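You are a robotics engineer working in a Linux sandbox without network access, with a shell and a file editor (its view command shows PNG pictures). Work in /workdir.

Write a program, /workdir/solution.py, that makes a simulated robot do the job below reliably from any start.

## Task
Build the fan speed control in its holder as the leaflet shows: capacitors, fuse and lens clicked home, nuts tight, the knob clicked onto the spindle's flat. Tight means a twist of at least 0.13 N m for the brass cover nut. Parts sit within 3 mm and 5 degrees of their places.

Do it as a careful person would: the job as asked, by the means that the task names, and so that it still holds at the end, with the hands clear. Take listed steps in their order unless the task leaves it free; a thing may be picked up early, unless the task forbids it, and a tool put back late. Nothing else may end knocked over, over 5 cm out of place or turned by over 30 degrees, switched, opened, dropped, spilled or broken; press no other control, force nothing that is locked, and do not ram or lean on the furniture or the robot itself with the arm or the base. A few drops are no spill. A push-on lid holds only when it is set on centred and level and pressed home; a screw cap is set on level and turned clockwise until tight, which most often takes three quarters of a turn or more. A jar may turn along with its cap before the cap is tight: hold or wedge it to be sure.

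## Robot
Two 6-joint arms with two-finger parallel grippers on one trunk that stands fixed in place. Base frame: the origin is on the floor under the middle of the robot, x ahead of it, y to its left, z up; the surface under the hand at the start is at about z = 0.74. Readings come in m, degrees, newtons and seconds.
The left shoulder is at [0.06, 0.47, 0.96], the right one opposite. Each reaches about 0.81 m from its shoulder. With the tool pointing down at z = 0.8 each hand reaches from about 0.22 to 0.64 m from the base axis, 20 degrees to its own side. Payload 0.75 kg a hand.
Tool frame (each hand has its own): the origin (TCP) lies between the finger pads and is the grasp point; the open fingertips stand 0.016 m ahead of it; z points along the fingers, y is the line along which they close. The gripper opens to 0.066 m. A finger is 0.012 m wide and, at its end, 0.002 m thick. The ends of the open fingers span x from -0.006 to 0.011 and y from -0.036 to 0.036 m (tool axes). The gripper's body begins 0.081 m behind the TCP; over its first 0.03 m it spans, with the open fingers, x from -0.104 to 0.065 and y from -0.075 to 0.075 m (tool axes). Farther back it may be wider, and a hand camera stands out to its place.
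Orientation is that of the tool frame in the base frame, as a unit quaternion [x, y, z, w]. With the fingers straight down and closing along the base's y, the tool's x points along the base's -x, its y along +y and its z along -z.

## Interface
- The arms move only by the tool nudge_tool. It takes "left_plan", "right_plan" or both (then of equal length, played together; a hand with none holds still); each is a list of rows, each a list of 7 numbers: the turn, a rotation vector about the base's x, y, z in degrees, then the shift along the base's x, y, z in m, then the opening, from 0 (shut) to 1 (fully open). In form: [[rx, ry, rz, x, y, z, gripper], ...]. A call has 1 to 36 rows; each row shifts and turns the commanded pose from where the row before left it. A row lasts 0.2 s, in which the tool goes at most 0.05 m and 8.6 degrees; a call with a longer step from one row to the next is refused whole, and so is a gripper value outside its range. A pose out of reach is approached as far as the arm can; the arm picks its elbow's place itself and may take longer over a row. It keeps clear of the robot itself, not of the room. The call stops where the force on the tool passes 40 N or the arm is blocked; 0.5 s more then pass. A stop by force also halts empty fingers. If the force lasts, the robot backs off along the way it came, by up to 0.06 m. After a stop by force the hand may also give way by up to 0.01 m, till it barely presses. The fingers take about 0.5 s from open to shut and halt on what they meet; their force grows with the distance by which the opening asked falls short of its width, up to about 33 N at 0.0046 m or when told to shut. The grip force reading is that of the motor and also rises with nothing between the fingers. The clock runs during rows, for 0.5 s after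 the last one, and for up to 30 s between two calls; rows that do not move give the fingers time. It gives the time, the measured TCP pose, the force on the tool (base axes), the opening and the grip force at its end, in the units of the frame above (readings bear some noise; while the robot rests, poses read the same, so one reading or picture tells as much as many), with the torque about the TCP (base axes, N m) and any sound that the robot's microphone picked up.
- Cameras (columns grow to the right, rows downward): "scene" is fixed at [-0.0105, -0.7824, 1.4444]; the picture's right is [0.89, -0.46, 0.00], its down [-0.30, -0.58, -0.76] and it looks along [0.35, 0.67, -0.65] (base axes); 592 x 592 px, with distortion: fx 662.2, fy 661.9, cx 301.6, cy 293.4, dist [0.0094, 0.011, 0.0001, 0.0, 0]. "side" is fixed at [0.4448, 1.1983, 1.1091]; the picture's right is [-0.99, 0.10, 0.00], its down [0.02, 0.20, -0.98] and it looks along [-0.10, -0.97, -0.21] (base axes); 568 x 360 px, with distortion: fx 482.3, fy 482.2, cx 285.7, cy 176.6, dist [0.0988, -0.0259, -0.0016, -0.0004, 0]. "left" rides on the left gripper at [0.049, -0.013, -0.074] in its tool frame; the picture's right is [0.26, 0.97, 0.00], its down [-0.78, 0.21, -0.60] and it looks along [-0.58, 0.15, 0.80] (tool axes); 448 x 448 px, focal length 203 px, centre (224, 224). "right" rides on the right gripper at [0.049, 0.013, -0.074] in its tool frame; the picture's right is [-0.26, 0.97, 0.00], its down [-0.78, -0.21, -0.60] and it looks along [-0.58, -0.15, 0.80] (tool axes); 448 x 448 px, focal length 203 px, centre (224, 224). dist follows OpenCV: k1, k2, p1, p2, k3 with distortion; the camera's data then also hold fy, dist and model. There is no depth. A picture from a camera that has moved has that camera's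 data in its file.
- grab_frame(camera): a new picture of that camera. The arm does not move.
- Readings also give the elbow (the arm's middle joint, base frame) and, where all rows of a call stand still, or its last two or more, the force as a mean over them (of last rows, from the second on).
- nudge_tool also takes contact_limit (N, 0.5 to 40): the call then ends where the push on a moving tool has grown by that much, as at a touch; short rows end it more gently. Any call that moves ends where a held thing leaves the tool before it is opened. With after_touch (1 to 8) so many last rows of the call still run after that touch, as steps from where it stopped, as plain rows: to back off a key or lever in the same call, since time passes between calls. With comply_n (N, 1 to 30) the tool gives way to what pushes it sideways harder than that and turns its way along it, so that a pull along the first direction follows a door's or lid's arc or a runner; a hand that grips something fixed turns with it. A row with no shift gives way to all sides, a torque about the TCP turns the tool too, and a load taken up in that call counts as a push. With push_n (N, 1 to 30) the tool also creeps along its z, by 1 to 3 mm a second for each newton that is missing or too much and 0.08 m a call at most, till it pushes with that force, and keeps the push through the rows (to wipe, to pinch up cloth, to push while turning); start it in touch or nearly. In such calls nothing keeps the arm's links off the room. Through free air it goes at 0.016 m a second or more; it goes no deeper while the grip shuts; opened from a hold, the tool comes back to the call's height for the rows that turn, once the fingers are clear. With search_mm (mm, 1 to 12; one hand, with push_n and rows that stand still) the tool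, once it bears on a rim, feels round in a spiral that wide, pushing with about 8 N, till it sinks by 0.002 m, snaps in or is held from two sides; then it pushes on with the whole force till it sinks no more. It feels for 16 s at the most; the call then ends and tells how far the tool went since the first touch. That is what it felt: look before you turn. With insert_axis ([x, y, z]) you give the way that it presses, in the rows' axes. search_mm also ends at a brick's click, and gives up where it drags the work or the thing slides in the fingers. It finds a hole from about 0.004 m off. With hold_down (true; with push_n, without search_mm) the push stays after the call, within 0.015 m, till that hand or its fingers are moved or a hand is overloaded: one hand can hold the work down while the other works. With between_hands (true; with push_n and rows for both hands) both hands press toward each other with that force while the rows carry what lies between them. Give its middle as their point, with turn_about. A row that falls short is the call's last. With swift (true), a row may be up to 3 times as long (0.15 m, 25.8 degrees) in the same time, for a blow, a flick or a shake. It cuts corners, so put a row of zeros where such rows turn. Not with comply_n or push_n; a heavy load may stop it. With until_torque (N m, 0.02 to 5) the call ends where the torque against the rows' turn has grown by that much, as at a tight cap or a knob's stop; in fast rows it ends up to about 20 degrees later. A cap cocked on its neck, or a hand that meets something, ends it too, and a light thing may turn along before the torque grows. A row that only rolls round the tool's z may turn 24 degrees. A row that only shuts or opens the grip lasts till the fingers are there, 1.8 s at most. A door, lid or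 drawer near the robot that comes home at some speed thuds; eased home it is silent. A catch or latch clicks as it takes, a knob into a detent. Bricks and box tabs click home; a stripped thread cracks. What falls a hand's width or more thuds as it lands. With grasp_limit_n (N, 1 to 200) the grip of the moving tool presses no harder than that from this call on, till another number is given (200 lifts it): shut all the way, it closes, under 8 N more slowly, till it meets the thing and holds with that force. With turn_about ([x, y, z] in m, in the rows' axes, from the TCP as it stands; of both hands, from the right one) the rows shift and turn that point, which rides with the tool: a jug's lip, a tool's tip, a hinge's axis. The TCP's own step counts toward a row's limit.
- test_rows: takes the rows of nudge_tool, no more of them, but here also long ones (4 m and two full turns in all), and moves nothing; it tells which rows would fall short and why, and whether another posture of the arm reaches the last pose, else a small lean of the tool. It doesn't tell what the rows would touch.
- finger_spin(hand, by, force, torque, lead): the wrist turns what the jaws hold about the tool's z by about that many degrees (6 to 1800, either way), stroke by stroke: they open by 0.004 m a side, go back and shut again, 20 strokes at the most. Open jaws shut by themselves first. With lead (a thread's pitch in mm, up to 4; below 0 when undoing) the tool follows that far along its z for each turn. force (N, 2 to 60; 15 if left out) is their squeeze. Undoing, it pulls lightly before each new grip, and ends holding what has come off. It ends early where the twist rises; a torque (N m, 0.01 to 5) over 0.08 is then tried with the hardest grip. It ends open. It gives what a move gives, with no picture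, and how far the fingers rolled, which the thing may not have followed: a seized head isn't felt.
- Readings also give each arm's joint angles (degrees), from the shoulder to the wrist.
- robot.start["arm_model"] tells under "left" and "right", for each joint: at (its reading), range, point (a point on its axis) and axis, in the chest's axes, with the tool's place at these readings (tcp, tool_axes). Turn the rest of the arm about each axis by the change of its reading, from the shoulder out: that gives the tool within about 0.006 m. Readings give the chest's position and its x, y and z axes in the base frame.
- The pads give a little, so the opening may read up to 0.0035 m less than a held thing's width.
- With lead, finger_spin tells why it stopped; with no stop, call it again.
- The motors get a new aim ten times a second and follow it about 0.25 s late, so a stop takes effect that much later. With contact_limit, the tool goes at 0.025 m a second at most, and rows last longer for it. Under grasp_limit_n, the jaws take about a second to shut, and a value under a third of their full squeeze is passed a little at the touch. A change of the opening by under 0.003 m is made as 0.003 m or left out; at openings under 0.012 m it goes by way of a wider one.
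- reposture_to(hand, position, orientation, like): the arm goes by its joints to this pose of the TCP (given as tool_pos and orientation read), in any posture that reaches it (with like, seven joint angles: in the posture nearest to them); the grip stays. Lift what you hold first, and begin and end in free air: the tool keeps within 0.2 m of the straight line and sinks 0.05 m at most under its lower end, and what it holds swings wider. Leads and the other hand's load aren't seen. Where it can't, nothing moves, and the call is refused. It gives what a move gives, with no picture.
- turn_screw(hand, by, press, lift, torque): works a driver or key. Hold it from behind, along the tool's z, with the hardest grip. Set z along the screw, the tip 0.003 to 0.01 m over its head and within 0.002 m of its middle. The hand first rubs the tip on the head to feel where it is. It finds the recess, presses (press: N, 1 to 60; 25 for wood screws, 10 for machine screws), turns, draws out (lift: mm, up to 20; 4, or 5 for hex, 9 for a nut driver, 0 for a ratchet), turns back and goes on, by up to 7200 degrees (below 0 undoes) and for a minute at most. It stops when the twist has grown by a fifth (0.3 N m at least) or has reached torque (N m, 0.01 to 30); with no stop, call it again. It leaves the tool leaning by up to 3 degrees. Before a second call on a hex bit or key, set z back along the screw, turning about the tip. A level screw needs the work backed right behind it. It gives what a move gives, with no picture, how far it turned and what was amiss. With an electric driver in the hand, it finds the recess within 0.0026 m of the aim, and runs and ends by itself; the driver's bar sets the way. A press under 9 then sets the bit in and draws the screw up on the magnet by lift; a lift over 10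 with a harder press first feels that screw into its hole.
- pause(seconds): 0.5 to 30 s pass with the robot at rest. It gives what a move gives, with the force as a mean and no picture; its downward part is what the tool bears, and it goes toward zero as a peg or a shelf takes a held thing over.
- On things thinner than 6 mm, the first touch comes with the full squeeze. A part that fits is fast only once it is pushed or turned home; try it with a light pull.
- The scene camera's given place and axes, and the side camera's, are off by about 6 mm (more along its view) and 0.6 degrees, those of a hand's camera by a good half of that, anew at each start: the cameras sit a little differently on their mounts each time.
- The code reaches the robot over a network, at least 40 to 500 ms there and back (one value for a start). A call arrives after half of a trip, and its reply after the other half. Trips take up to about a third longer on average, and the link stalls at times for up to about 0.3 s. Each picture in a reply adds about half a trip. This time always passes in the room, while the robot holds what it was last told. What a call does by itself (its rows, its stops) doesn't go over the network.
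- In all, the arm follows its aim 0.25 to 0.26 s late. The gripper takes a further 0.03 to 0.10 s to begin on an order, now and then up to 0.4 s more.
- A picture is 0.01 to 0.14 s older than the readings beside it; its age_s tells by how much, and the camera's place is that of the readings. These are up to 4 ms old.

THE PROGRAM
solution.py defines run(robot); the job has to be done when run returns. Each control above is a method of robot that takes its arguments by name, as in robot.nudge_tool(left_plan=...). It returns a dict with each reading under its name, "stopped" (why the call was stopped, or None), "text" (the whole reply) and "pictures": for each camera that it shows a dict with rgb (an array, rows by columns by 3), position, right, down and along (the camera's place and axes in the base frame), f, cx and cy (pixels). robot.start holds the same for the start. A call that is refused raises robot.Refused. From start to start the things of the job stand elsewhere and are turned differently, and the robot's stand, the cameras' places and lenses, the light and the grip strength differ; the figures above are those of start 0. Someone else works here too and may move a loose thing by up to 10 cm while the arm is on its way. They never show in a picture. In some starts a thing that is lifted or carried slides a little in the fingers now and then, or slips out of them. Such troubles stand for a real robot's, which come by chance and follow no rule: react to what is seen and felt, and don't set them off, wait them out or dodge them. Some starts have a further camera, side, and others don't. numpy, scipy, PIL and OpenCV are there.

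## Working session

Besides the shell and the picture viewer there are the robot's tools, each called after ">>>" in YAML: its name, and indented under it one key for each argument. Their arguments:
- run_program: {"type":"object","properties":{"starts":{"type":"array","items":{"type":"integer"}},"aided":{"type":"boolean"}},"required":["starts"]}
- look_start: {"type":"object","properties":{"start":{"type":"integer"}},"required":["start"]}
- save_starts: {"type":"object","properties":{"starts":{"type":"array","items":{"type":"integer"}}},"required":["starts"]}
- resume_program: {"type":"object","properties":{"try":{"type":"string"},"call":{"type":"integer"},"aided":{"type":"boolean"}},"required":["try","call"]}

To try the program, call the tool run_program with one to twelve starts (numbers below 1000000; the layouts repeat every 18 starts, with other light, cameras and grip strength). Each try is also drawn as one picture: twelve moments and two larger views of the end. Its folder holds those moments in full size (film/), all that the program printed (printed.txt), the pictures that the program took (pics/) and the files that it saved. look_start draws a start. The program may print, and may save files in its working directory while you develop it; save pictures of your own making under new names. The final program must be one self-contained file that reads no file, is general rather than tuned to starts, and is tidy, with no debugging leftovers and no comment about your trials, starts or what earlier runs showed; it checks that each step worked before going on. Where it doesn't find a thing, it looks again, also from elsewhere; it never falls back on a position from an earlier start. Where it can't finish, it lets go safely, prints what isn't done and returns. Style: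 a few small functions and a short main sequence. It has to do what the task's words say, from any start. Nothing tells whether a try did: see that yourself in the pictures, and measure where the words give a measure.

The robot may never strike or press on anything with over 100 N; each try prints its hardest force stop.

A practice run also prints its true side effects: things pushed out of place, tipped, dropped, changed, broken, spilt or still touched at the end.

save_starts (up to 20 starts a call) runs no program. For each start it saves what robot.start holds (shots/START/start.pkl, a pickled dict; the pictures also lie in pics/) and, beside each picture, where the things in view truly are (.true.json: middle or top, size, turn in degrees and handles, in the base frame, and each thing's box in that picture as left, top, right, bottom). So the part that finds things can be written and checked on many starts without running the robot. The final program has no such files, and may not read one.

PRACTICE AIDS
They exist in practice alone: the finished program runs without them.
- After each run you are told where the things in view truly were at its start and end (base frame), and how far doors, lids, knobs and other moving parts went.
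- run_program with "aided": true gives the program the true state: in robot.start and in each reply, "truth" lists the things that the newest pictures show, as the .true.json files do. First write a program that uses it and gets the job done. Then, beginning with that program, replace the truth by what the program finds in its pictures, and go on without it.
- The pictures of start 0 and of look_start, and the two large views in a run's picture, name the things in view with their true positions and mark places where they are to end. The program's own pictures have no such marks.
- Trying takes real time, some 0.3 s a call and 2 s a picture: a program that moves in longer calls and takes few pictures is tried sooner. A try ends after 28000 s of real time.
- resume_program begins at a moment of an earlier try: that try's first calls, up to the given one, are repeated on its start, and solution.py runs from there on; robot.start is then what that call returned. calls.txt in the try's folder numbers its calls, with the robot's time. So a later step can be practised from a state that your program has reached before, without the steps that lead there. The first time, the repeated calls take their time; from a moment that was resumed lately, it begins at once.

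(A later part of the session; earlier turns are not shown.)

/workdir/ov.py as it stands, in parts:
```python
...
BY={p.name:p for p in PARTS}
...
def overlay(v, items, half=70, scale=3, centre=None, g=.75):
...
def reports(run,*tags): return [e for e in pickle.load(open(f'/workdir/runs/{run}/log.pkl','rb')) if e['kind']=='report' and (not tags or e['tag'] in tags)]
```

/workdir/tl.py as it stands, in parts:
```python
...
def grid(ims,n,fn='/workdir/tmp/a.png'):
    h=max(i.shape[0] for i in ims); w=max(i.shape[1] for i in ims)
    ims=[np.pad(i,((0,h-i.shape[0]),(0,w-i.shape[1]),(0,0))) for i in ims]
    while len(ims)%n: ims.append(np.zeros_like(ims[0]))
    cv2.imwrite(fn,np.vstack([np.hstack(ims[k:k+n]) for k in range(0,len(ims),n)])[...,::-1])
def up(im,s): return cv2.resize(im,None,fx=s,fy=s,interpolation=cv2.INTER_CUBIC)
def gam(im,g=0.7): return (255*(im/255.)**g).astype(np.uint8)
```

```bash
cd /workdir && for s in 1; do grep -v '^ *$' runs/015_start$s/printed.txt | cut -c1-170 | grep -v -E 'find|inspect|calibration' | head -230; done
```

```text
real 271.5014171600342
  156 CK 80 known
  200 carry blue capacitor right 33.6 h77 t8 top h-15 t8 top False
  218 approach blue capacitor 0.76 [-0.51 -0.2  -0.12  0.01 -0.    0.18]
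  222 stroke [-0.38 -1.54  0.1   0.02  0.12 -0.37]
  226 stroke [-1.99 -1.2  -1.22  0.14  0.49 -0.08]
  229 stroke [ 0.53 -0.79 -1.05  0.25 -0.26  0.19]
  230 gripped 32.8 33.6
  232 load blue capacitor 1 [0.59 0.74 0.74] [ 0.32 -0.1   0.16 -0.06  0.    0.16]
  248 load blue capacitor 0 [0.67 0.73 0.74] [ 0. -0.  0. -0. -0.  0.]
  252 stroke [ 3.98  2.13  3.36  0.58 -0.67  0.35]
  256 put [ 1.31  2.71  2.37  0.43 -1.    0.28]
  271 carry blue capacitor left 33.6 h-15 t53 low h0 t38 top True
  284 approach blue capacitor 0.73 [-0.48 -0.41 -0.2   0.   -0.03 -0.06]
  288 stroke [ 0.94 -0.11  0.86 -0.42 -0.16  0.13]
  292 stroke [-1.    0.96 -0.17  0.24  0.09 -0.19]
  295 stroke [-0.58 -0.5   0.16  0.04  0.05  0.06]
  296 gripped 32.8 33.6
  298 load blue capacitor 1 [0.41 0.8  0.81] [-0.7   0.02 -0.36 -0.13  0.    0.31]
  314 load blue capacitor 0 [0.69 0.74 0.77] [ 0. -0.  0. -0. -0. -0.]
  314 assembly 0.68 [-0.    0.14 -0.22  0.02  0.03  0.27]
  318 stroke [-0.48  1.73  0.43  0.36  0.3   0.11]
  321 stroke [-0.73  1.01 -1.82 -0.05  0.4   0.11]
  321 load blue capacitor 0 [0.64 0.67 0.73] [ 0. -0.  0. -0. -0. -0.]
  321 assembly 0.68 [-0.51  0.2  -0.24  0.    0.03  0.36]
  325 stroke [ 0.36  0.39 -0.87  0.06  0.01 -0.14]
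  328 stroke [-0.67  0.06  0.09 -0.47  0.   -0.25]
  331 stroke [ 0.07 -0.13  0.54 -0.49 -0.22 -0.07]
  331 CK 131 hover blue capacitor
  336 peck [0. 0.] [ 0.46 -1.54  6.11  0.03 -0.45  0.19] [-5.   3.5  8.9]
  341 peck [0. 0.] [ 0.07 -1.84  6.21  0.15 -0.47  0.07] [-5.3  5.1  8.5]
  346 peck [0.7 0. ] [ 0.6  -2.17  5.98  0.21 -0.97  0.3 ] [-0.2 -2.1  8.5]
  351 peck [-0.59  0.54] [ 0.48  0.6   6.27  0.51 -0.47  0.58] [-5.9  7.2  7.2]
  356 peck [ 0.08 -0.9 ] [-0.43  0.01  5.74  0.43 -0.39  0.36] [-7.8  7.1  9.1]
  361 peck [0.61 0.79] [-0.16  0.71  5.66  0.95 -0.6   0.35] [-10.    8.   10.3]
  366 peck [-1.08 -0.19] [-1.18 -1.31  5.77  0.41 -0.49  0.28] [ 0.4 -1.3  7.6]
  371 peck [ 1.01 -0.64] [-0.89 -1.79  5.77  0.88 -1.    0.39] [-7.1  4.7 13.4]
  376 peck [-0.34  1.26] [-0.85 -1.32  5.75  1.19 -1.23  0.29] [ 0.  -2.5 12.1]
  381 peck [-0.65 -1.24] [-0.77 -0.31  5.96  0.77 -1.01  0.63] [-10.6   9.5  11.2]
  386 peck [1.41 0.51] [ 3.07  0.95  6.28  0.93 -2.03  0.83] [-5.9  5.5  9.6]
  391 peck [-1.48  0.61] [ 0.41  1.84  6.47  0.94 -1.2   1.13] [-5.2  4.9  9.7]
  396 peck [ 0.72 -1.54] [-0.31 -1.68  5.75  0.62 -1.32  0.66] [-10.3   7.9  13.8]
  401 peck [0.54 1.72] [ 0.21  0.33  5.98  1.32 -1.83  0.97] [ 1.1 -2.8  9.5]
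  406 peck [-1.65 -0.95] [-2.67  2.94  0.52  1.24 -0.33  1.37] [-5.6  2.5 11.7]
  408 lowered [-2.58  2.88  0.52  1.26 -0.39  1.29] [-11.7   9.4  12.2]
  410 press 5 [-2.48  2.86  0.48  1.32 -0.54  1.29] [-5.8  2.7 14. ]
  412 press 8 [-2.2   2.79  0.37  1.42 -0.51  1.21] [-10.1   6.7  18.2]
  414 press 11 [-1.26  3.25 -0.02  1.34 -0.66  1.1 ] [-3.5  1.8 19.4]
  416 press 14 [-1.26  3.29 -0.13  1.38 -0.63  1.2 ] [-13.1  10.   22.7]
  418 press 18 [-0.95  3.3  -0.29  1.38 -0.75  1.1 ] [-0.7 -0.7 24.3]
  420 press 22 [-0.93  3.26 -0.51  1.38 -0.71  1.17] [-3.3  0.3 28.7]
  422 eased [-1.21  3.38  0.12  1.46 -0.42  1.26]
  422 load blue capacitor 1 [0.47 0.6  0.65] [-0.34 -0.11 -0.18 -0.    0.   -0.22]
  427 after [([0.581, 0.078, 0.77], 91.0, 69), ([0.566, 0.029, 0.779], -90.0, 0)]
  427 CK 158 done blue capacitor
  436 carry yellow capacitor left 20.9 h56 t30 top h-0 t60 low False
  446 approach yellow capacitor 0.78 [ 0.14  0.19 -0.01  0.   -0.   -0.39]
  451 stroke [4.11 2.11 2.43 0.04 0.31 0.16]
  454 stroke [-0.44 -0.51  2.34 -0.18 -0.09 -0.29]
  457 stroke [-2.54 -2.75  2.45  0.04  0.14 -0.26]
  458 gripped 21.6 20.9
  460 load yellow capacitor 1 [0.2  0.5  0.67] [ 1.89 -0.55  1.04  0.11 -0.   -0.46]
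  471 load yellow capacitor 0 [0.58 0.66 0.74] [ 0. -0.  0.  0. -0. -0.]
  475 stroke [-1.22 -0.69  3.07  0.51  0.6  -0.11]
  479 put [ 0.84 -1.42 -0.04 -0.05  0.05 -0.45]
  497 carry yellow capacitor left 11.4 h-80 t53 low h-90 t38 top True
  505 approach yellow capacitor 0.76 [ 0.29 -0.79  0.03 -0.01 -0.01  0.41]
  510 stroke [-1.84 -0.69  7.21  0.08 -0.38 -0.1 ]
  513 stroke [ 2.21 -1.3   0.74  0.19 -0.52 -0.68]
  516 stroke [ 0.2  -0.07 -0.22  0.13 -0.16 -0.23]
  517 gripped 10.8 11.4
  519 load yellow capacitor 1 [0.67 0.69 0.76] [-0.22  0.   -0.11  0.08 -0.    0.03]
  532 load yellow capacitor 0 [0.6 0.6 0.7] [ 0.  0.  0.  0. -0.  0.]
  532 assembly 0.67 [ 0.55 -0.45 -0.51  0.04  0.01  0.16]
  536 stroke [-1.97  3.81 -5.7   1.11  0.38  0.2 ]
  540 stroke [-1.86  1.88 -5.3   0.58 -0.    0.2 ]
  540 load yellow capacitor 0 [0.65 0.65 0.71] [ 0.  0. -0.  0. -0.  0.]
  540 assembly 0.66 [ 0.85 -0.63 -0.78  0.05  0.03  0.17]
  544 stroke [-1.55  1.57 -5.38  0.3   0.05  0.09]
  547 stroke [-1.5   1.94 -5.37  0.23  0.25  0.17]
  550 stroke [-1.71  1.95 -5.21 -0.02 -0.03  0.08]
  553 stroke [-1.45  2.43 -5.08 -0.11  0.08  0.24]
  553 CK 207 hover yellow capacitor
  558 peck [0. 0.] [ 2.02 -4.49 13.27 -0.32 -0.34 -0.66] [-13.9   7.6  28.6]
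  563 peck [0. 0.] [ 1.52 -2.35 13.41  0.43 -0.32 -0.71] [-1.2  2.  27. ]
  568 peck [0.7 0. ] [ 0.9  -5.69  8.82  0.84 -0.86 -0.64] [ 0.6 -2.2 20.8]
  573 peck [-0.59  0.54] [-6.02  8.62 -0.67  3.31  1.67 -1.22] [-4.5  5.6 25.2]
  575 lowered [-5.94  7.6  -0.93  2.99  1.62 -1.68] [-4.1  4.7 26. ]
  577 press 5 [-5.81  7.25 -1.    2.92  1.57 -1.63] [-8.2  6.7 28. ]
  579 press 8 [-5.54  6.64 -1.11  2.86  1.62 -1.44] [-16.7   9.8  29. ]
  581 press 11 [-5.13  6.09 -1.69  2.67  1.57 -1.25] [-17.6  11.5  31.2]
  583 press 14 [-5.03  5.84 -1.88  2.61  1.5  -1.28] [-0.2  1.9 33.7]
  585 press 18 [-4.82  5.97 -3.07  2.67  1.44 -1.17] [-9.7  5.9 33.6]
  587 press 22 [-5.26  6.64 -6.18  2.85  1.25 -1.3 ] [-3.4  2.  35.3]
  589 eased [-5.33  6.55 -6.12  2.96  1.58 -1.45]
  589 load yellow capacitor 0 [0.46 0.54 0.61] [ 0.  0.  0.  0. -0.  0.]
   new key left hand out of reach, approached as far as the arm can row 1 (row 1: the arm can't take that pose from this posture; short by 0.0 m and 3.0 degrees)
  591 SETBACK the left arm met with trouble: left hand out of reach, approached as far as the arm can
  591 CK 221 done yellow capacitor
  610 carry red capacitor right 25.7 h168 t7 top h-15 t8 top False
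  623 approach red capacitor 0.8 [-0.41 -0.39 -0.01 -0.   -0.    0.46]
  628 stroke [ 0.42 -3.1  -0.64 -0.37  0.08 -0.19]
  631 stroke [ 3.07  0.76  0.65  0.46 -0.09 -1.  ]
  634 stroke [-1.33  0.53 -0.32  0.57  0.71 -1.37]
  636 gripped 24.9 25.7
  638 load red capacitor 1 [0.77 0.78 0.79] [ 0.01 -0.12  0.01 -0.12  0.    0.29]
  648 load red capacitor 0 [0.64 0.68 0.67] [ 0.  0.  0. -0.  0. -0.]
  652 stroke [ 2.37  1.75  3.15  0.67 -0.41 -0.1 ]
  656 put [ 1.15  1.35  0.7   0.25 -0.51  0.31]
  672 carry red capacitor left 25.7 h-13 t38 low h0 t52 top True
  684 approach red capacitor 0.85 [ 0.32  0.34 -0.05 -0.   -0.01 -0.09]
  689 stroke [-1.01  1.43  1.51 -0.04  0.11  0.48]
  692 stroke [ 0.44 -1.2  -1.09  0.05 -0.19 -0.51]
  695 stroke [ 0.61  0.04  0.4  -0.09 -0.07 -0.12]
  696 gripped 24.8 25.7
  698 load red capacitor 1 [0.71 0.72 0.82] [-0.21  0.02 -0.11 -0.   -0.    0.04]
  711 load red capacitor 0 [0.68 0.74 0.73] [-0. -0. -0.  0.  0. -0.]
  711 assembly 0.64 [ 0.28  0.53 -0.48  0.03  0.03  0.14]
  715 stroke [-0.37  1.27  0.56 -0.1   0.31  0.09]
  718 stroke [ 0.51  1.2   0.02 -0.31  0.14 -0.11]
  718 load red capacitor 0 [0.69 0.72 0.74] [-0.  0. -0.  0.  0. -0.]
  718 assembly 0.68 [ 0.37 -0.06 -0.36  0.04  0.03 -0.07]
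  722 stroke [-0.1   1.06 -2.35  0.29  0.69 -0.52]
  725 stroke [ 0.07  0.06  0.58 -1.08  0.56 -0.53]
  725 CK 271 hover red capacitor
  730 peck [0. 0.] [-0.61 -4.15  6.   -0.13 -1.01  0.26] [-3.5  0.9  8.4]
  735 peck [0. 0.] [-0.04 -0.54  7.46  0.36 -1.49  0.61] [-6.1  3.8  8.6]
  740 peck [0.7 0. ] [-0.08 -1.04  6.89  0.48 -1.51  1.08] [-10.    7.6  12. ]
  745 peck [-0.59  0.54] [ 0.09  0.18  7.25  0.55 -1.69  0.99] [-5.8  1.4 10. ]
  750 peck [ 0.08 -0.9 ] [ 0.21 -0.98  6.82  0.49 -1.59  1.22] [-10.7   8.3  12.5]
  755 peck [0.61 0.79] [ 0.26 -0.93  7.01  0.53 -1.84  1.11] [-8.8  3.3 12.1]
  760 peck [-1.08 -0.19] [-0.07 -0.31  6.55  0.6  -1.62  1.09] [-9.   5.3 12.8]
  765 peck [ 1.01 -0.64] [-0.06 -1.88  6.56  0.67 -1.67  0.76] [-10.8   7.2  11.6]
  770 peck [-0.34  1.26] [-0.31  0.87  6.01  0.82 -2.08  1.23] [-8.3  5.2 11.9]
  775 peck [-0.65 -1.24] [-0.12 -1.06  6.65  0.51 -1.68  1.05] [-7.8  3.7 10.6]
  780 peck [1.41 0.51] [ 0.1  -1.82  6.41  0.79 -2.05  1.33] [-11.    5.7  12.4]
  785 peck [-1.48  0.61] [-0.26  0.37  6.15  0.75 -1.88  1.14] [-8.1  3.4 11.9]
  790 peck [ 0.72 -1.54] [ 4.03 -0.93 11.16  0.54 -2.57  1.47] [-10.8   9.6  15.5]
  795 peck [0.54 1.72] [-2.26  3.22  0.11  0.97 -1.41  1.66] [-13.8  12.2  12.7]
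  797 lowered [-1.87  3.27 -0.05  0.74 -1.49  2.04] [-13.6   9.2  14.4]
  799 press 5 [-1.44  3.31 -0.17  0.7  -1.67  1.95] [-11.8   7.8  16.2]
  801 press 8 [-1.17  3.6  -0.59  0.86 -1.61  2.02] [-15.5  12.5  21.2]
  803 press 11 [-1.02  3.47 -0.73  0.89 -2.06  1.77] [-10.2   4.   19.4]
  805 press 14 [-1.14  3.46 -0.73  1.02 -1.74  1.79] [-11.    8.3  23.7]
  807 press 18 [-1.01  3.57 -1.08  1.15 -1.87  1.67] [-11.8   9.2  27.1]
  809 press 22 [-0.99  3.52 -1.29  1.12 -1.85  1.61] [-12.2   7.7  30.3]
  811 eased [-1.25  3.62 -0.84  1.18 -1.71  1.79]
  811 load red capacitor 0 [0.66 0.66 0.73] [-0.  0. -0.  0.  0. -0.]
  816 after [([0.524, 0.076, 0.765], 89.0, 90), ([0.566, 0.029, 0.779], -90.0, 0)]
  816 CK 297 done red capacitor
  834 carry fuse right 33.7 h-60 t30 top h90 t30 top False
  845 approach fuse 0.8 [ 0.2   0.1   0.04  0.    0.   -0.12]
  850 stroke [ 1.67 -0.74  0.04  0.25  0.18  0.25]
  853 stroke [ 0.14  0.33  0.05 -0.21  0.01 -0.2 ]
  854 gripped 32.8 33.7
  856 load fuse 1 [0.5  0.78 0.8 ] [ 0.67 -0.16  0.34 -0.02 -0.   -0.07]
  870 load fuse 0 [0.68 0.72 0.74] [-0.  0. -0. -0.  0.  0.]
  874 stroke [-0.29 -1.96 -0.95 -0.36  0.39  0.04]
  878 put [ 2.03  2.15  2.5   0.35 -0.57 -0.06]
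  904 carry fuse left 25.6 h-90 t52 low h-90 t38 top True
  916 approach fuse 0.71 [ 0.2  -0.69  0.13 -0.02 -0.    0.51]
  920 stroke [-8.08 -0.74  1.63  0.3  -0.33 -0.56]
  923 stroke [ 2.72  0.25  1.83  0.01 -0.23  0.39]
  926 stroke [ 0.49  0.34  1.69 -0.18 -0.1   0.02]
  928 gripped 24.8 25.6
  930 load fuse 2 [0.31 0.38 0.61] [ -1.88   0.     0.02  -0.05 -11.61   0.1 ]
  941 load fuse 0 [0.6  0.6  0.59] [-0. -0. -0.  0.  0. -0.]
  941 assembly 0.6 [ 0.58 -0.89 -0.2   0.04  0.    0.06]
  946 stroke [-3.3   3.45 -4.58  0.34  0.45 -0.35]
  949 stroke [-0.13  1.45 -1.04 -0.93  0.    0.25]
  949 load fuse 0 [0.55 0.55 0.71] [-0. -0. -0.  0.  0. -0.]
  949 assembly 0.58 [ 0.78 -0.63 -0.58  0.07  0.01  0.19]
  953 stroke [-0.33  0.57  0.16 -1.39 -0.13  0.57]
  956 stroke [-0.06 -5.41  8.33 -1.2  -1.28  0.03]
  959 stroke [ 0.59 -4.21  3.51  0.31 -1.15  0.5 ]
  962 stroke [-0.13  3.49 -4.42  0.62 -0.1   0.72]
  962 CK 347 hover fuse
  967 peck [0. 0.] [ 0.83 -0.2   3.52 -0.04  0.31 -0.44] [-9.   6.2 13. ]
  969 lowered [ 1.2  -0.15  3.08  0.06  0.2  -0.41] [ 0.9  2.4 14.8]
  971 press 5 [ 1.2  -0.23  2.98  0.07  0.37 -0.48] [-7.2  5.8 19.7]
  973 press 8 [ 1.17 -0.28  2.82  0.18  0.5  -0.53] [-6.3  3.7 20.2]
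  975 press 11 [ 1.19 -0.23  2.52  0.25  0.47 -0.5 ] [-8.3  4.7 23.1]
  977 press 14 [ 1.28 -0.31  2.31  0.26  0.39 -0.52] [-0.7  2.9 26.1]
  979 press 18 [ 1.49 -0.23  1.91  0.31  0.2  -0.53] [ 4.1  0.6 30. ]
  981 press 22 [ 1.41 -0.13  1.43  0.52  0.2  -0.47] [ 0.7  0.5 33.4]
  983 eased [ 1.19 -0.23  1.93  0.51  0.34 -0.55]
  983 load fuse 2 [0.51 0.53 0.72] [-1.03 -0.03  4.68  0.18  3.49 -0.27]
  989 after [([0.566, 0.1, 0.778], 90.0, 0), ([0.566, 0.029, 0.779], -90.0, 0)]
  989 CK 360 done fuse
  998 carry contact disc left 56.2 h55 t38 top h-20 t38 top True
 1011 approach contact disc 0.87 [-0.24  0.04  0.04  0.   -0.01 -0.08]
 1015 stroke [-1.5   4.79  1.4  -0.19  0.28  0.04]
 1018 stroke [ 0.6  -2.07  0.97 -0.62 -0.78 -1.01]
 1022 stroke [-0.37 -1.17  0.9  -0.43 -0.62 -0.76]
 1023 gripped 52.4 56.2
 1025 load contact disc 1 [0.61 0.84 0.85] [ 0.48  0.08  0.25 -0.56  0.    0.38]
 1032 load contact disc 0 [0.85 0.86 0.87] [-0.  0. -0. -0.  0.  0.]
 1032 assembly 0.7 [ 0.43 -0.58 -0.42  0.09  0.05 -0.15]
 1036 stroke [ 0.72 -0.36 11.2  -0.33 -0.47 -0.11]
 1039 stroke [ 1.07 -0.55  0.83 -0.39 -0.48  0.05]
 1039 load contact disc 0 [0.83 0.83 0.85] [-0.  0. -0. -0.  0.  0.]
 1039 assembly 0.67 [-0.21  0.43 -0.73  0.11  0.03 -0.27]
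 1043 stroke [-2.62  1.93 -2.3  -0.1  -0.1  -0.45]
 1046 stroke [ 0.05  0.29  0.97 -0.74 -0.83 -0.35]
 1046 CK 384 hover contact disc
 1051 peck [0. 0.] [-0.18  0.51  4.62  0.64  0.67  0.54] [-5.3  6.8  2.8]
 1054 lowered [ 0.63 -0.51  1.16  0.62  0.44  0.53] [ 1.5 -1.8  5.4]
 1056 press 4 [ 0.79 -0.58  1.04  0.63  0.16  0.57] [ 4.1 -5.8  6.7]
 1058 press 8 [ 0.75 -0.57  0.95  0.61  0.54  0.58] [-0.1  0.8 11.2]
 1060 eased [ 0.69 -0.6   1.13  0.56  0.55  0.61]
 1060 load contact disc 0 [0.86 0.86 0.87] [-0.  0. -0. -0.  0.  0.]
 1065 after [([0.565, -0.008, 0.764], -90.0, 0), ([0.565, 0.03, 0.779], -90.0, 0)]
 1065 CK 393 done contact disc
 1086 carry spindle right 5.8 h-17 t23 top h135 t22 top False
 1096 approach spindle 0.8 [ 0.08  0.09  0.01 -0.01 -0.01 -0.1 ]
 1101 stroke [-0.65 -1.9  -0.78 -0.32  0.29  0.45]
 1104 stroke [1.19 0.93 0.48 0.17 0.24 0.35]
 1107 stroke [-0.2  -0.75 -1.42 -0.03  0.46  0.46]
 1108 gripped 4.5 5.8
 1110 load spindle 1 [0.48 0.58 0.6 ] [ 0.63  0.06  0.42  0.01 -0.   -0.05]
 1124 load spindle 0 [0.59 0.6  0.58] [-0.  0.  0.  0.  0.  0.]
 1128 stroke [-1.55 -1.24 -0.94  0.02  0.33  0.42]
 1132 put [-0.32  0.74 -1.22  0.02  0.18  0.18]
 1145 carry spindle right 5.8 h-29 t45 top h15 t45 top True
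 1152 approach spindle 0.73 [ 0.67  0.21  0.05 -0.03  0.03 -0.22]
 1157 stroke [ 0.81 -2.37 -0.29 -0.12  0.36  0.14]
 1160 stroke [-0.81  0.94 -0.46  0.18  0.02 -0.17]
 1163 stroke [ 1.2   0.08 -0.23  0.06 -0.08  0.13]
 1165 gripped 4.6 5.8
 1167 load spindle 1 [0.47 0.75 0.76] [ 0.38 -0.31  0.18  0.24 -0.   -0.2 ]
```

```bash
cd /workdir && grep -v '^ *$' runs/015_start1/printed.txt | cut -c1-150 | grep -v -E 'find|inspect|calibration' | tail -n +231 | grep -E 'carry|peck|press|after|SETB|SOUND|lowered'; echo ==== 4; grep -v '^ *$' runs/015_start4/printed.txt | cut -c1-130 | grep -E 'carry|peck|after|SETB|SOUND|lowered|STOP'; echo ==== 0;  grep -v '^ *$' runs/015_start0/printed.txt | cut -c1-130 | grep -E 'carry|peck|after|SETB|SOUND|lowered|STOP'
```

```text
 1197 peck [0. 0.] [ 0.97  0.24  3.64  0.26 -0.06  0.04] [2.3 1.9 1.9]
 1200 lowered [ 1.04  0.1   0.06  0.14 -0.13  0.  ] [-7.2 -7.1  6.3]
 1202 press 4 [ 1.47  0.37  0.08 -0.03 -0.35  0.29] [0.9 0.4 6.4]
 1204 press 8 [ 1.53  0.49 -0.04  0.11 -0.27 -0.02] [-1.4 -0.6 11.8]
 1210 after [([0.572, -0.008, 0.791], -90.0, 0), ([0.565, 0.03, 0.779], -90.0, 0)]
 1225 SETBACK no grasp takes the spring to its place
 1248 carry cover left 53.6 h-2 t45 top h0 t45 top True
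 1278 SETBACK the fingers missed the cover
==== 4
  216 carry blue capacitor right 33.6 h-127 t8 top h90 t8 top False
  272 carry blue capacitor left 33.6 h-90 t52 low h0 t38 top True
  327 peck [0. 0.] [ 0.51 -1.66  5.04 -0.61 -0.85 -0.1 ] [-2.4  1.4  8.1]
  332 peck [0. 0.] [-0.01 -1.12  5.08 -0.43 -0.6   0.18] [-3.2  5.3  7.5]
  337 peck [0.7 0. ] [ 0.48 -1.26  4.85 -0.3  -0.98 -0.09] [-3.1  3.   7.6]
  342 peck [-0.59  0.54] [-0.19 -0.47  4.79 -0.28 -0.63  0.19] [-1.2  0.8  7.2]
  347 peck [ 0.08 -0.9 ] [ 0.21 -1.24  4.63 -0.37 -0.79 -0.  ] [-1.5  3.5  7.6]
  352 peck [0.61 0.79] [ 0.14 -0.11  4.46  0.09 -1.05  0.21] [-4.9  6.3  7.6]
  357 peck [-1.08 -0.19] [-0.35 -0.33  4.37 -0.39 -0.45  0.35] [-1.8  1.1  7.6]
  362 peck [ 1.01 -0.64] [ 0.32  0.4   4.44 -0.04 -0.94  0.46] [-5.5  6.   9.8]
  367 peck [-0.34  1.26] [-0.21  1.19  4.37  0.01 -0.71  0.42] [-4.2  4.6  8.2]
  372 peck [-0.65 -1.24] [ 0.17 -1.14  4.88 -0.67 -0.6   0.16] [-2.   2.   8.1]
  378 peck [1.41 0.51] [ 1.6   0.78  4.59 -0.04 -1.19  0.43] [-4.8  6.9  9.4]
  383 peck [-1.48  0.61] [-0.31  1.    4.5  -0.25 -0.15  0.27] [ 0.2 -0.1  6.8]
  388 peck [ 0.72 -1.54] [ 0.48 -1.21  4.7  -0.7  -0.69 -0.01] [-5.3  5.4 11.5]
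  393 peck [0.54 1.72] [-0.07  1.54  4.48 -0.1  -0.6   0.55] [-2.5  2.2 10. ]
  398 peck [-1.65 -0.95] [-1.19  0.08  3.87 -0.55  0.07  0.29] [-1.7  1.1  8.7]
  400 lowered [-0.84 -0.31  3.66 -0.43 -0.07  0.26] [-3.   2.1 11.3]
  410 SOUND ['heard: snap']
  417 after [([0.492, 0.073, 0.776], 91.0, 1), ([0.465, 0.03, 0.779], -89.0, 0)]
  437 carry yellow capacitor right 20.9 h6 t30 top h90 t60 low False
  510 carry yellow capacitor left 11.4 h2 t38 low h-90 t52 top True
  568 peck [0. 0.] [-0.44 -1.42  5.07  0.4  -0.19 -0.04] [-4.8  3.7  8.3]
  573 peck [0. 0.] [ 0.16 -0.85  5.46  0.71 -0.32  0.07] [-3.3  2.9  9.1]
  578 peck [0.7 0. ] [ 0.15 -0.93  5.34  0.8  -0.3   0.12] [-4.1  3.4  9.9]
  584 peck [-0.59  0.54] [ 0.14  0.55  5.05  1.27 -0.46 -0.08] [-3.1  1.9  8.6]
  588 peck [ 0.08 -0.9 ] [ 0.08 -0.92  4.82  0.83 -0.5  -0.08] [-4.8  2.2  8.4]
  594 peck [0.61 0.79] [-0.11  0.73  5.02  1.49 -0.55 -0.14] [-5.6  2.7  8.9]
  599 peck [-1.08 -0.19] [-0.8   0.1   4.28  0.91 -0.28 -0.14] [-3.9  1.4  7.2]
  604 peck [ 1.01 -0.64] [ 0.3  -1.14  5.14  0.73 -0.7   0.09] [-2.6  1.2  9.3]
  609 peck [-0.34  1.26] [-0.28  1.01  5.01  1.48 -0.43 -0.15] [-5.9  2.3  9. ]
  614 peck [-0.65 -1.24] [-0.78 -0.67  4.52  0.7  -0.5  -0.27] [-4.8  2.2  9.4]
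  619 peck [1.41 0.51] [ 1.62  0.24  5.83  1.   -0.64  0.36] [-6.5  4.1 11.5]
  624 peck [-1.48  0.61] [-2.01  2.75  5.5   1.29 -0.16 -0.56] [-7.1  8.1 13.4]
  629 peck [ 0.72 -1.54] [ 3.55 -0.81  6.41 -0.16 -0.82  0.39] [-6.3  4.3 12.1]
  634 peck [0.54 1.72] [ 0.7   4.18  0.15  1.55 -0.26  0.09] [-2.7  2.8  7.9]
  636 lowered [ 1.21  3.94  0.07  1.44 -0.27  0.19] [-2.3  3.2  8.6]
  655 after [([0.466, 0.076, 0.774], -88.0, 0), ([0.466, 0.029, 0.779], -90.0, 0)]
  666 carry red capacitor left 25.7 h41 t38 low h0 t52 top True
  730 peck [0. 0.] [-0.25  0.19  5.28 -0.26 -0.49  0.27] [-3.5  6.   8.9]
  735 peck [0. 0.] [-0.13 -1.25  5.72 -0.24 -0.58  0.18] [-6.1  4.5  9.7]
  740 peck [0.7 0. ] [-0.35 -0.73  5.34 -0.06 -0.74  0.53] [-7.   8.6 10.6]
  745 peck [-0.59  0.54] [-0.7   0.64  5.32 -0.16 -0.72  0.35] [-4.3  6.   8.7]
  750 peck [ 0.08 -0.9 ] [ 0.06 -1.02  5.88 -0.19 -0.94  0.36] [-6.2  4.6 10.7]
  755 peck [0.61 0.79] [-0.15  1.25  5.59  0.03 -1.05  0.78] [-6.6  7.1 11.2]
  760 peck [-1.08 -0.19] [-0.27  0.04  5.31 -0.19 -0.6   0.58] [-5.   6.2  9.2]
  765 peck [ 1.01 -0.64] [-0.1  -1.09  5.49 -0.06 -0.98  0.6 ] [-5.5  5.1 10.5]
  770 peck [-0.34  1.26] [-0.43  1.22  5.37  0.03 -0.94  0.56] [-3.7  3.1  8.7]
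  775 peck [-0.65 -1.24] [-0.2  -0.3   5.23 -0.27 -0.64  0.39] [-6.2  5.9  9.4]
  780 peck [1.41 0.51] [ 0.22 -0.39  5.52  0.03 -1.2   0.54] [-7.   7.1 10.6]
  786 peck [-1.48  0.61] [-0.36  1.14  5.62 -0.14 -0.78  0.44] [-3.6  2.6  8.7]
  790 peck [ 0.72 -1.54] [ 0.15 -0.31  5.68 -0.16 -0.96  0.85] [-8.4  8.9 13.1]
  796 peck [0.54 1.72] [-0.29  1.51  5.65  0.22 -1.42  0.76] [-6.2  5.3 10.3]
  801 peck [-1.65 -0.95] [-0.22 -0.07  5.42  0.17 -1.22  0.63] [-5.2  7.6 11.4]
  806 peck [ 1.95 -0.43] [ 4.47  3.74  0.64  0.27 -1.02  1.08] [-1.8  2.1  5.3]
  808 lowered [ 5.08  2.92  0.55  0.25 -1.17  0.93] [-3.2  3.5  7.6]
  827 after [([0.45, 0.074, 0.768], 90.0, 61), ([0.465, 0.03, 0.779], -90.0, 0)]
  852 carry fuse right 33.7 h36 t13 low h75 t23 low False
  906 carry fuse left 25.6 h-105 t45 low h-90 t45 top True
  966 peck [0. 0.] [ 0.28 -0.82  3.59 -0.7  -1.2   0.16] [-3.5  1.5  4.6]
  969 lowered [ 1.11 -0.82  3.41 -0.88 -1.17  0.42] [-4.   2.4  8.3]
  988 after [([0.468, 0.154, 0.747], -94.0, 99), ([0.465, 0.03, 0.779], -90.0, 0)]
  997 carry contact disc left 56.2 h94 t23 top h-20 t23 top True
 1061 peck [0. 0.] [-0.59  0.53  2.62 -0.98 -0.49 -0.41] [-3.8  5.7  1.9]
 1064 lowered [ 1.13 -1.52  1.87 -1.44 -1.09 -0.52] [-3.7  5.6  5.3]
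 1075 after [([0.465, -0.007, 0.764], -92.0, 0), ([0.465, 0.031, 0.779], -90.0, 0)]
 1094 carry spindle right 5.8 h-125 t30 top h90 t30 top True
 1145 peck [0. 0.] [ 0.55 -0.73  1.31 -0.06  0.34  0.06] [-2.5 -1.6  0.9]
 1148 lowered [ 1.46  0.21  1.05  0.22  0.16 -0.01] [-2.3 -3.1  6. ]
 1159 after [([0.473, -0.007, 0.791], -90.0, 0), ([0.465, 0.031, 0.779], -90.0, 0)]
 1171 carry spring right 12.6 h-50 t22 top h15 t23 top True
 1223 peck [0. 0.] [ 0.71 -0.82 37.42 -0.2  -0.25 -0.09] [-0.2 -0.5  5.3]
 1234 lowered [-0.82 -1.86 -2.75 -0.17 -0.25 -0.29] [1.3 1.8 3.5]
 1244 after [([0.465, -0.009, 0.786], -161.0, 0), ([0.465, 0.029, 0.779], -90.0, 0)]
 1264 carry cover left 53.6 h55 t37 top h0 t38 top True
 1289 SETBACK the fingers missed the cover
==== 0
  237 carry blue capacitor right 33.6 h-161 t15 top h90 t15 top False
  303 carry blue capacitor right 33.6 h90 t53 low h0 t38 top True
  356 peck [0. 0.] [ 1.22  0.75  6.05 -0.67 -0.57 -0.39] [-1.7 -3.8  8.3]
  362 peck [0. 0.] [ 0.78  0.02  6.11 -0.87 -0.39 -0.48] [-2.4 -4.8  9.8]
  367 peck [0.7 0. ] [ 0.6   1.22  5.96 -0.66 -0.53 -0.39] [-2.8 -4.9  8.4]
  372 peck [-0.59  0.54] [ 0.23  1.8   6.   -0.57 -0.25 -0.22] [-1.9 -2.2  8.8]
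  377 peck [ 0.08 -0.9 ] [ 0.08 -1.17  6.27 -1.1  -0.24 -0.56] [-2.7 -6.3  9.6]
  382 peck [0.61 0.79] [ 0.25  0.25  5.92 -0.68 -0.34 -0.59] [-2.9 -4.8 10.2]
  388 peck [-1.08 -0.19] [-0.74 -0.7   6.16 -0.87  0.01 -0.43] [-2.8 -5.3  8.8]
  393 peck [ 1.01 -0.64] [-0.09  0.01  6.2  -0.89 -0.44 -0.65] [-4.6 -7.5  9.4]
  398 peck [-0.34  1.26] [-0.62  1.97  5.72 -0.4  -0.31 -0.17] [-1.8 -2.5  9.2]
  403 peck [-0.65 -1.24] [-2.03 -2.96  6.14 -1.25 -0.27 -1.05] [-3.4 -2.9 11.7]
  409 peck [1.41 0.51] [ 0.07  1.1   5.8  -0.71 -1.02 -0.14] [-4.5 -5.8 11.9]
  414 peck [-1.48  0.61] [-0.54  0.16  5.71 -0.69 -0.44 -0.36] [-2.4 -1.7 11. ]
  419 peck [ 0.72 -1.54] [-0.09  0.47  5.61 -0.79 -1.18 -0.29] [-2.3 -3.1  9.9]
  424 peck [0.54 1.72] [-0.25  1.81  5.7  -0.48 -1.1  -0.04] [-2.8 -4.5 11.6]
  429 peck [-1.65 -0.95] [-2.   -1.02  6.28 -0.86 -0.45 -0.79] [-3.3 -4.4 11.2]
  435 peck [ 1.95 -0.43] [ 3.07 -3.65  1.11 -0.68 -0.78 -0.81] [-2.5 -1.5  7.7]
  437 lowered [ 3.58 -3.22  1.12 -0.65 -0.8  -0.72] [-4.  -5.9  9.7]
  458 after [([0.467, -0.031, 0.767], 87.0, 90), ([0.416, -0.069, 0.779], -90.0, 0)]
  469 carry yellow capacitor right 29.8 h-38 t7 top h-120 t8 top False
  548 carry yellow capacitor right 20.9 h149 t30 top h105 t60 low False
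  618 carry yellow capacitor left 11.4 h-171 t45 low h-90 t45 top True
  643 SETBACK the yellow capacitor does not show in the fingers
```

```bash
cd /workdir && grep -v '^ *$' runs/015_start4/printed.txt | cut -c1-130 | awk '($1>=295 && $1<=420) || ($1>=940 && $1<=990)' | grep -v peck; cat ov.py | head -60; cat tl.py
```

```text
  295 gripped 32.6 33.6
  297 load blue capacitor 1 [0.83 0.85 0.87] [-0.09  0.02 -0.04 -0.04 -0.    0.13]
  310 load blue capacitor 2 [0.36 0.67 0.78] [-1.44  0.08  3.02  0.22 -3.33 -0.32]
  310 assembly 0.73 [-0.47 -0.28 -0.22  0.02  0.    0.08]
  314 stroke [ 0.82 -0.83  0.08 -0.31 -0.1   0.  ]
  318 stroke [ 1.27 -0.4   1.7  -0.3  -0.13  0.21]
  318 load blue capacitor 0 [0.7  0.69 0.78] [ 0.  0.  0.  0. -0. -0.]
  318 assembly 0.69 [-0.69 -0.49 -0.19  0.01  0.03  0.33]
  322 stroke [-0.19 -0.56 -0.09  0.23  0.39 -0.08]
  322 CK 126 hover blue capacitor
  400 lowered [-0.84 -0.31  3.66 -0.43 -0.07  0.26] [-3.   2.1 11.3]
  402 press 5 [-0.79 -0.31  3.6  -0.27 -0.25  0.05] [-5.4  6.3 12.9]
  404 press 8 [-0.69 -0.39  3.59 -0.31 -0.25  0.07] [-5.1  4.6 17.3]
  406 press 11 [-0.58 -0.41  3.52 -0.28 -0.32  0.04] [-3.3  3.2 20.1]
  408 press 14 [-0.61 -0.39  3.42 -0.16 -0.31 -0.17] [-3.8  3.  21.5]
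  410 SOUND ['heard: snap']
  410 press 18 [-0.8   0.23 -0.86 -0.19 -0.1  -0.02] [-0.3  0.8 21.7]
  413 eased [-0.98 -0.04 -0.91 -0.24  0.18  0.11]
  413 load blue capacitor 2 [0.49 0.48 0.73] [ 0.39 -0.08 -2.45 -0.36 -1.68 -0.04]
  417 after [([0.492, 0.073, 0.776], 91.0, 1), ([0.465, 0.03, 0.779], -89.0, 0)]
  417 CK 152 done blue capacitor
  940 load fuse 0 [0.53 0.53 0.67] [-0.  0. -0. -0. -0.  0.]
  940 assembly 0.58 [ 0.04 -0.04 -0.17  0.01 -0.04  0.62]
  944 stroke [-2.16 -1.17 -0.43  0.82  0.47 -0.17]
  947 stroke [-0.92 -1.14 -0.6   0.47  0.44 -0.27]
  947 load fuse 2 [0.61 0.58 0.8 ] [-2.67  0.04  6.66 -0.06  1.35  0.06]
  947 assembly 0.64 [ 0.77  0.07 -0.7   0.08 -0.01  0.6 ]
  951 stroke [ 1.55  1.82  5.47  1.53 -0.08 -0.23]
  955 stroke [ 2.11 -0.18  4.5   0.45  0.13 -0.02]
  958 stroke [ 1.99 -0.65  4.7   0.21  0.27 -0.15]
  961 stroke [ 0.69 -0.61  1.84  0.36  0.37 -0.66]
  961 CK 330 hover fuse
  969 lowered [ 1.11 -0.82  3.41 -0.88 -1.17  0.42] [-4.   2.4  8.3]
  971 press 5 [ 1.27 -0.86  3.3  -0.92 -1.08  0.43] [-4.   2.5 12. ]
  973 press 8 [ 1.43 -0.74  3.02 -0.98 -1.    0.59] [-3.7  2.8 13.3]
  975 press 11 [ 1.47 -0.81  3.   -1.12 -1.07  0.56] [-3.1  4.3 16.9]
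  977 press 14 [ 1.52 -0.72  2.99 -1.13 -0.92  0.71] [-4.9  3.1 18.8]
  979 press 18 [ 1.46 -0.79  2.91 -1.08 -0.99  0.63] [-0.5  0.3 21.9]
  981 press 22 [ 1.51 -0.79  2.9  -1.09 -0.91  0.7 ] [-2.2  1.9 26.5]
  983 eased [ 1.43 -0.84  2.89 -0.94 -1.    0.43]
  983 load fuse 0 [0.7  0.71 0.77] [ 0. -0.  0.  0.  0. -0.]
  988 after [([0.468, 0.154, 0.747], -94.0, 99), ([0.465, 0.03, 0.779], -90.0, 0)]
  988 CK 343 done fuse
import pickle, numpy as np, sys, cv2
exec(open('/workdir/solution.py').read().split('import pickle, time')[0])
from tl import grid, gam, up
BY={p.name:p for p in PARTS}
def mkview(v):
    h=v['hand']; return View(v['pic'], v['camera'], fingers_at(h['tool'], h['width'], FINGER_MASKS), v['colour'])
def overlay(v, items, half=70, scale=3, centre=None, g=.75):
    view=mkview(v) if isinstance(v,dict) else v
    c=view.project(apply(items[0][1], items[0][0].middle) if centre is None else centre)
    x0,y0=np.clip(np.int32(c-half),0,448-2*half)
    im=up(gam(np.uint8(view.rgb),g)[y0:y0+2*half,x0:x0+2*half],scale).copy()
    for (shape,T),col in zip(items,((0,255,255),(255,0,255),(0,255,0),(255,128,0))):
        for p in seen_edges(view,shape,T)[1]:
            cv2.circle(im,tuple(np.int32(((p-[x0,y0]+.5)*scale-.5)*16)),14,col,-1,cv2.LINE_AA,4)
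    return im
def label(im,t): cv2.putText(im,t,(4,14),0,.45,(255,255,255),1,cv2.LINE_AA); return im
def reports(run,*tags): return [e for e in pickle.load(open(f'/workdir/runs/{run}/log.pkl','rb')) if e['kind']=='report' and (not tags or e['tag'] in tags)]
import pickle,cv2,numpy as np,glob
np.set_printoptions(suppress=True,linewidth=200,precision=4)
def load(run): return pickle.load(open(glob.glob(f'/workdir/runs/{run}*/log.pkl')[0],'rb'))
def pics(run,tag=None): return [e for e in load(run) if e['kind']=='pic' and (tag is None or e['tag']==tag)]
def grid(ims,n,fn='/workdir/tmp/a.png'):
    h=max(i.shape[0] for i in ims); w=max(i.shape[1] for i in ims)
    ims=[np.pad(i,((0,h-i.shape[0]),(0,w-i.shape[1]),(0,0))) for i in ims]
    while len(ims)%n: ims.append(np.zeros_like(ims[0]))
    cv2.imwrite(fn,np.vstack([np.hstack(ims[k:k+n]) for k in range(0,len(ims),n)])[...,::-1])
def up(im,s): return cv2.resize(im,None,fx=s,fy=s,interpolation=cv2.INTER_CUBIC)
def gam(im,g=0.7): return (255*(im/255.)**g).astype(np.uint8)
```

```bash
cd /workdir; grep real runs/015_start*/printed.txt; ls -la --time-style=full-iso runs/015_start1/ | head -30; grep -v '^ *$' runs/015_start0/printed.txt | cut -c1-130 | tail -14
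```

```text
runs/015_start0/printed.txt:real 275.7918300628662
runs/015_start0/printed.txt:real 741.623589515686
runs/015_start1/printed.txt:real 271.5014171600342
runs/015_start1/printed.txt:real 1440.8348953723907
runs/015_start4/printed.txt:real 275.14506435394287
runs/015_start4/printed.txt:real 1462.3681111335754
total 84976
drwxr-xr-x  4 agent agent     4096 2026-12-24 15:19:17.369966196 +0000 .
drwxr-xr-x 37 agent agent     4096 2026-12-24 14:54:05.366034099 +0000 ..
-rw-r--r--  1 agent agent    10850 1970-01-01 00:00:00.000000000 +0000 calls.txt
-rw-r--r--  1 agent agent   535958 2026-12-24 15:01:20.670258257 +0000 ck131.pkl
-rw-r--r--  1 agent agent   535957 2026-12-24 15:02:57.687963838 +0000 ck158.pkl
-rw-r--r--  1 agent agent   535962 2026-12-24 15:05:19.198999236 +0000 ck207.pkl
-rw-r--r--  1 agent agent   535942 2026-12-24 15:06:09.430457093 +0000 ck221.pkl
-rw-r--r--  1 agent agent   535963 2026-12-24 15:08:33.095772482 +0000 ck271.pkl
-rw-r--r--  1 agent agent   535960 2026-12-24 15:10:39.677989445 +0000 ck297.pkl
-rw-r--r--  1 agent agent   535978 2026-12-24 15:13:00.048046731 +0000 ck347.pkl
-rw-r--r--  1 agent agent   535975 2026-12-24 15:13:37.243566539 +0000 ck360.pkl
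-rw-r--r--  1 agent agent   535980 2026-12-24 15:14:34.433704191 +0000 ck384.pkl
-rw-r--r--  1 agent agent   535977 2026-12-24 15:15:02.457523902 +0000 ck393.pkl
-rw-r--r--  1 agent agent   535982 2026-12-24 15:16:51.401972752 +0000 ck442.pkl
-rw-r--r--  1 agent agent   535979 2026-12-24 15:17:17.773971567 +0000 ck451.pkl
-rw-r--r--  1 agent agent   535966 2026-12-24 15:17:30.069998231 +0000 ck457.pkl
-rw-r--r--  1 agent agent   535966 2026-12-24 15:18:10.521969199 +0000 ck474.pkl
-rw-r--r--  1 agent agent   535965 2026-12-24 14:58:41.342528178 +0000 ck80.pkl
drwxr-xr-x  2 agent agent     4096 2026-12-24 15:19:17.205966204 +0000 film
-rw-r--r--  1 agent agent  1128612 1970-01-01 00:00:00.000000000 +0000 film.png
-rw-r--r--  1 agent agent 77687280 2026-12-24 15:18:10.665969192 +0000 log.pkl
drwxr-xr-x  2 agent agent    12288 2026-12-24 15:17:57.505165107 +0000 pics
-rw-r--r--  1 agent agent    19329 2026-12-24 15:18:10.669969192 +0000 printed.txt
-rw-r--r--  1 agent agent    87906 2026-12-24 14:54:04.452133587 +0000 solution.py
  574 stroke [ 1.65 -1.13  1.81  0.22 -0.15 -0.42]
  575 gripped 20.0 20.9
  578 load yellow capacitor 2 [0.35 0.38 0.7 ] [-0.8  -0.16  3.12  0.29 -6.11 -0.45]
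  589 load yellow capacitor 0 [0.68 0.75 0.75] [-0. -0. -0.  0.  0. -0.]
  594 stroke [ 1.92 -2.36  1.84 -0.8  -0.31  0.14]
  598 put [ 0.42 -0.05  0.79  0.32 -0.53 -0.5 ]
  618 inspect yellow capacitor 3 0.58 0.6
  618 carry yellow capacitor left 11.4 h-171 t45 low h-90 t45 top True
  634 approach yellow capacitor 0.82 [-0.6  -2.16  0.05 -0.01 -0.    2.8 ]
  639 stroke [ 0.44  0.48  0.03  0.01 -0.02 -0.07]
  641 gripped 10.9 11.4
  643 load yellow capacitor 0 [0.   0.   0.03] [-0.  0. -0. -0. -0. -0.]
  643 SETBACK the yellow capacitor does not show in the fingers
real 741.623589515686
```

```bash
cd /workdir && grep -v '^ *$' runs/015_start4/printed.txt | cut -c1-130 | tail -12;  grep -v '^ *$' runs/015_start1/printed.txt | cut -c1-130 | tail -14; cat > tmp/v1.py <<'E'
from ov import *
ims=[]
e=reports('015_start0','load')[-1]
ims.append(up(gam(e['views'][0]['pic']['rgb']),1.3)); ims.append(overlay(e['views'][0],[(BY[e['part']].shape,e['held'])],half=97,scale=3))
for r in ('015_start1','015_start4'):
    e=reports(r,'approach')[-1]
    ims.append(overlay(e['views'][0],[(BY[e['part']].shape,e['T'])],half=224,scale=1.3))
grid(ims,2)
E
./py tmp/v1.py
```

```text
 1244 after [([0.465, -0.009, 0.786], -161.0, 0), ([0.465, 0.029, 0.779], -90.0, 0)]
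 1244 CK 446 done spring
 1264 inspect cover 3 0.78 0.66
 1264 carry cover left 53.6 h55 t37 top h0 t38 top True
 1273 approach cover 0.77 [-0.04 -0.31  0.88  0.05 -0.12 -0.18]
 1278 stroke [-1.15 -1.03 -0.92  0.01  1.    0.88]
 1281 stroke [-1.36  0.07 -1.13  0.67  1.03  0.44]
 1284 stroke [-0.15 -0.33 -0.77  0.2   0.7   0.47]
 1286 gripped 47.7 53.6
 1289 SETBACK the fingers missed the cover
 1289 CK 462 done cover
real 1462.3681111335754
 1210 CK 451 done spindle
 1225 inspect spring 3 0.45 0.26
 1225 SETBACK no grasp takes the spring to its place
 1225 CK 457 done spring
 1248 inspect cover 3 0.78 0.76
 1248 carry cover left 53.6 h-2 t45 top h0 t45 top True
 1261 approach cover 0.78 [ 0.18 -0.18  0.45 -0.04 -0.13  0.09]
 1266 stroke [-5.07  3.43 -1.36  0.01  0.77 -0.05]
 1269 stroke [-0.8   1.06 -1.46 -0.05  0.21  0.24]
 1272 stroke [-0.79 -0.08 -1.28  0.05  0.18  0.02]
 1274 gripped 0.0 53.6
 1278 SETBACK the fingers missed the cover
 1278 CK 474 done cover
real 1440.8348953723907
```

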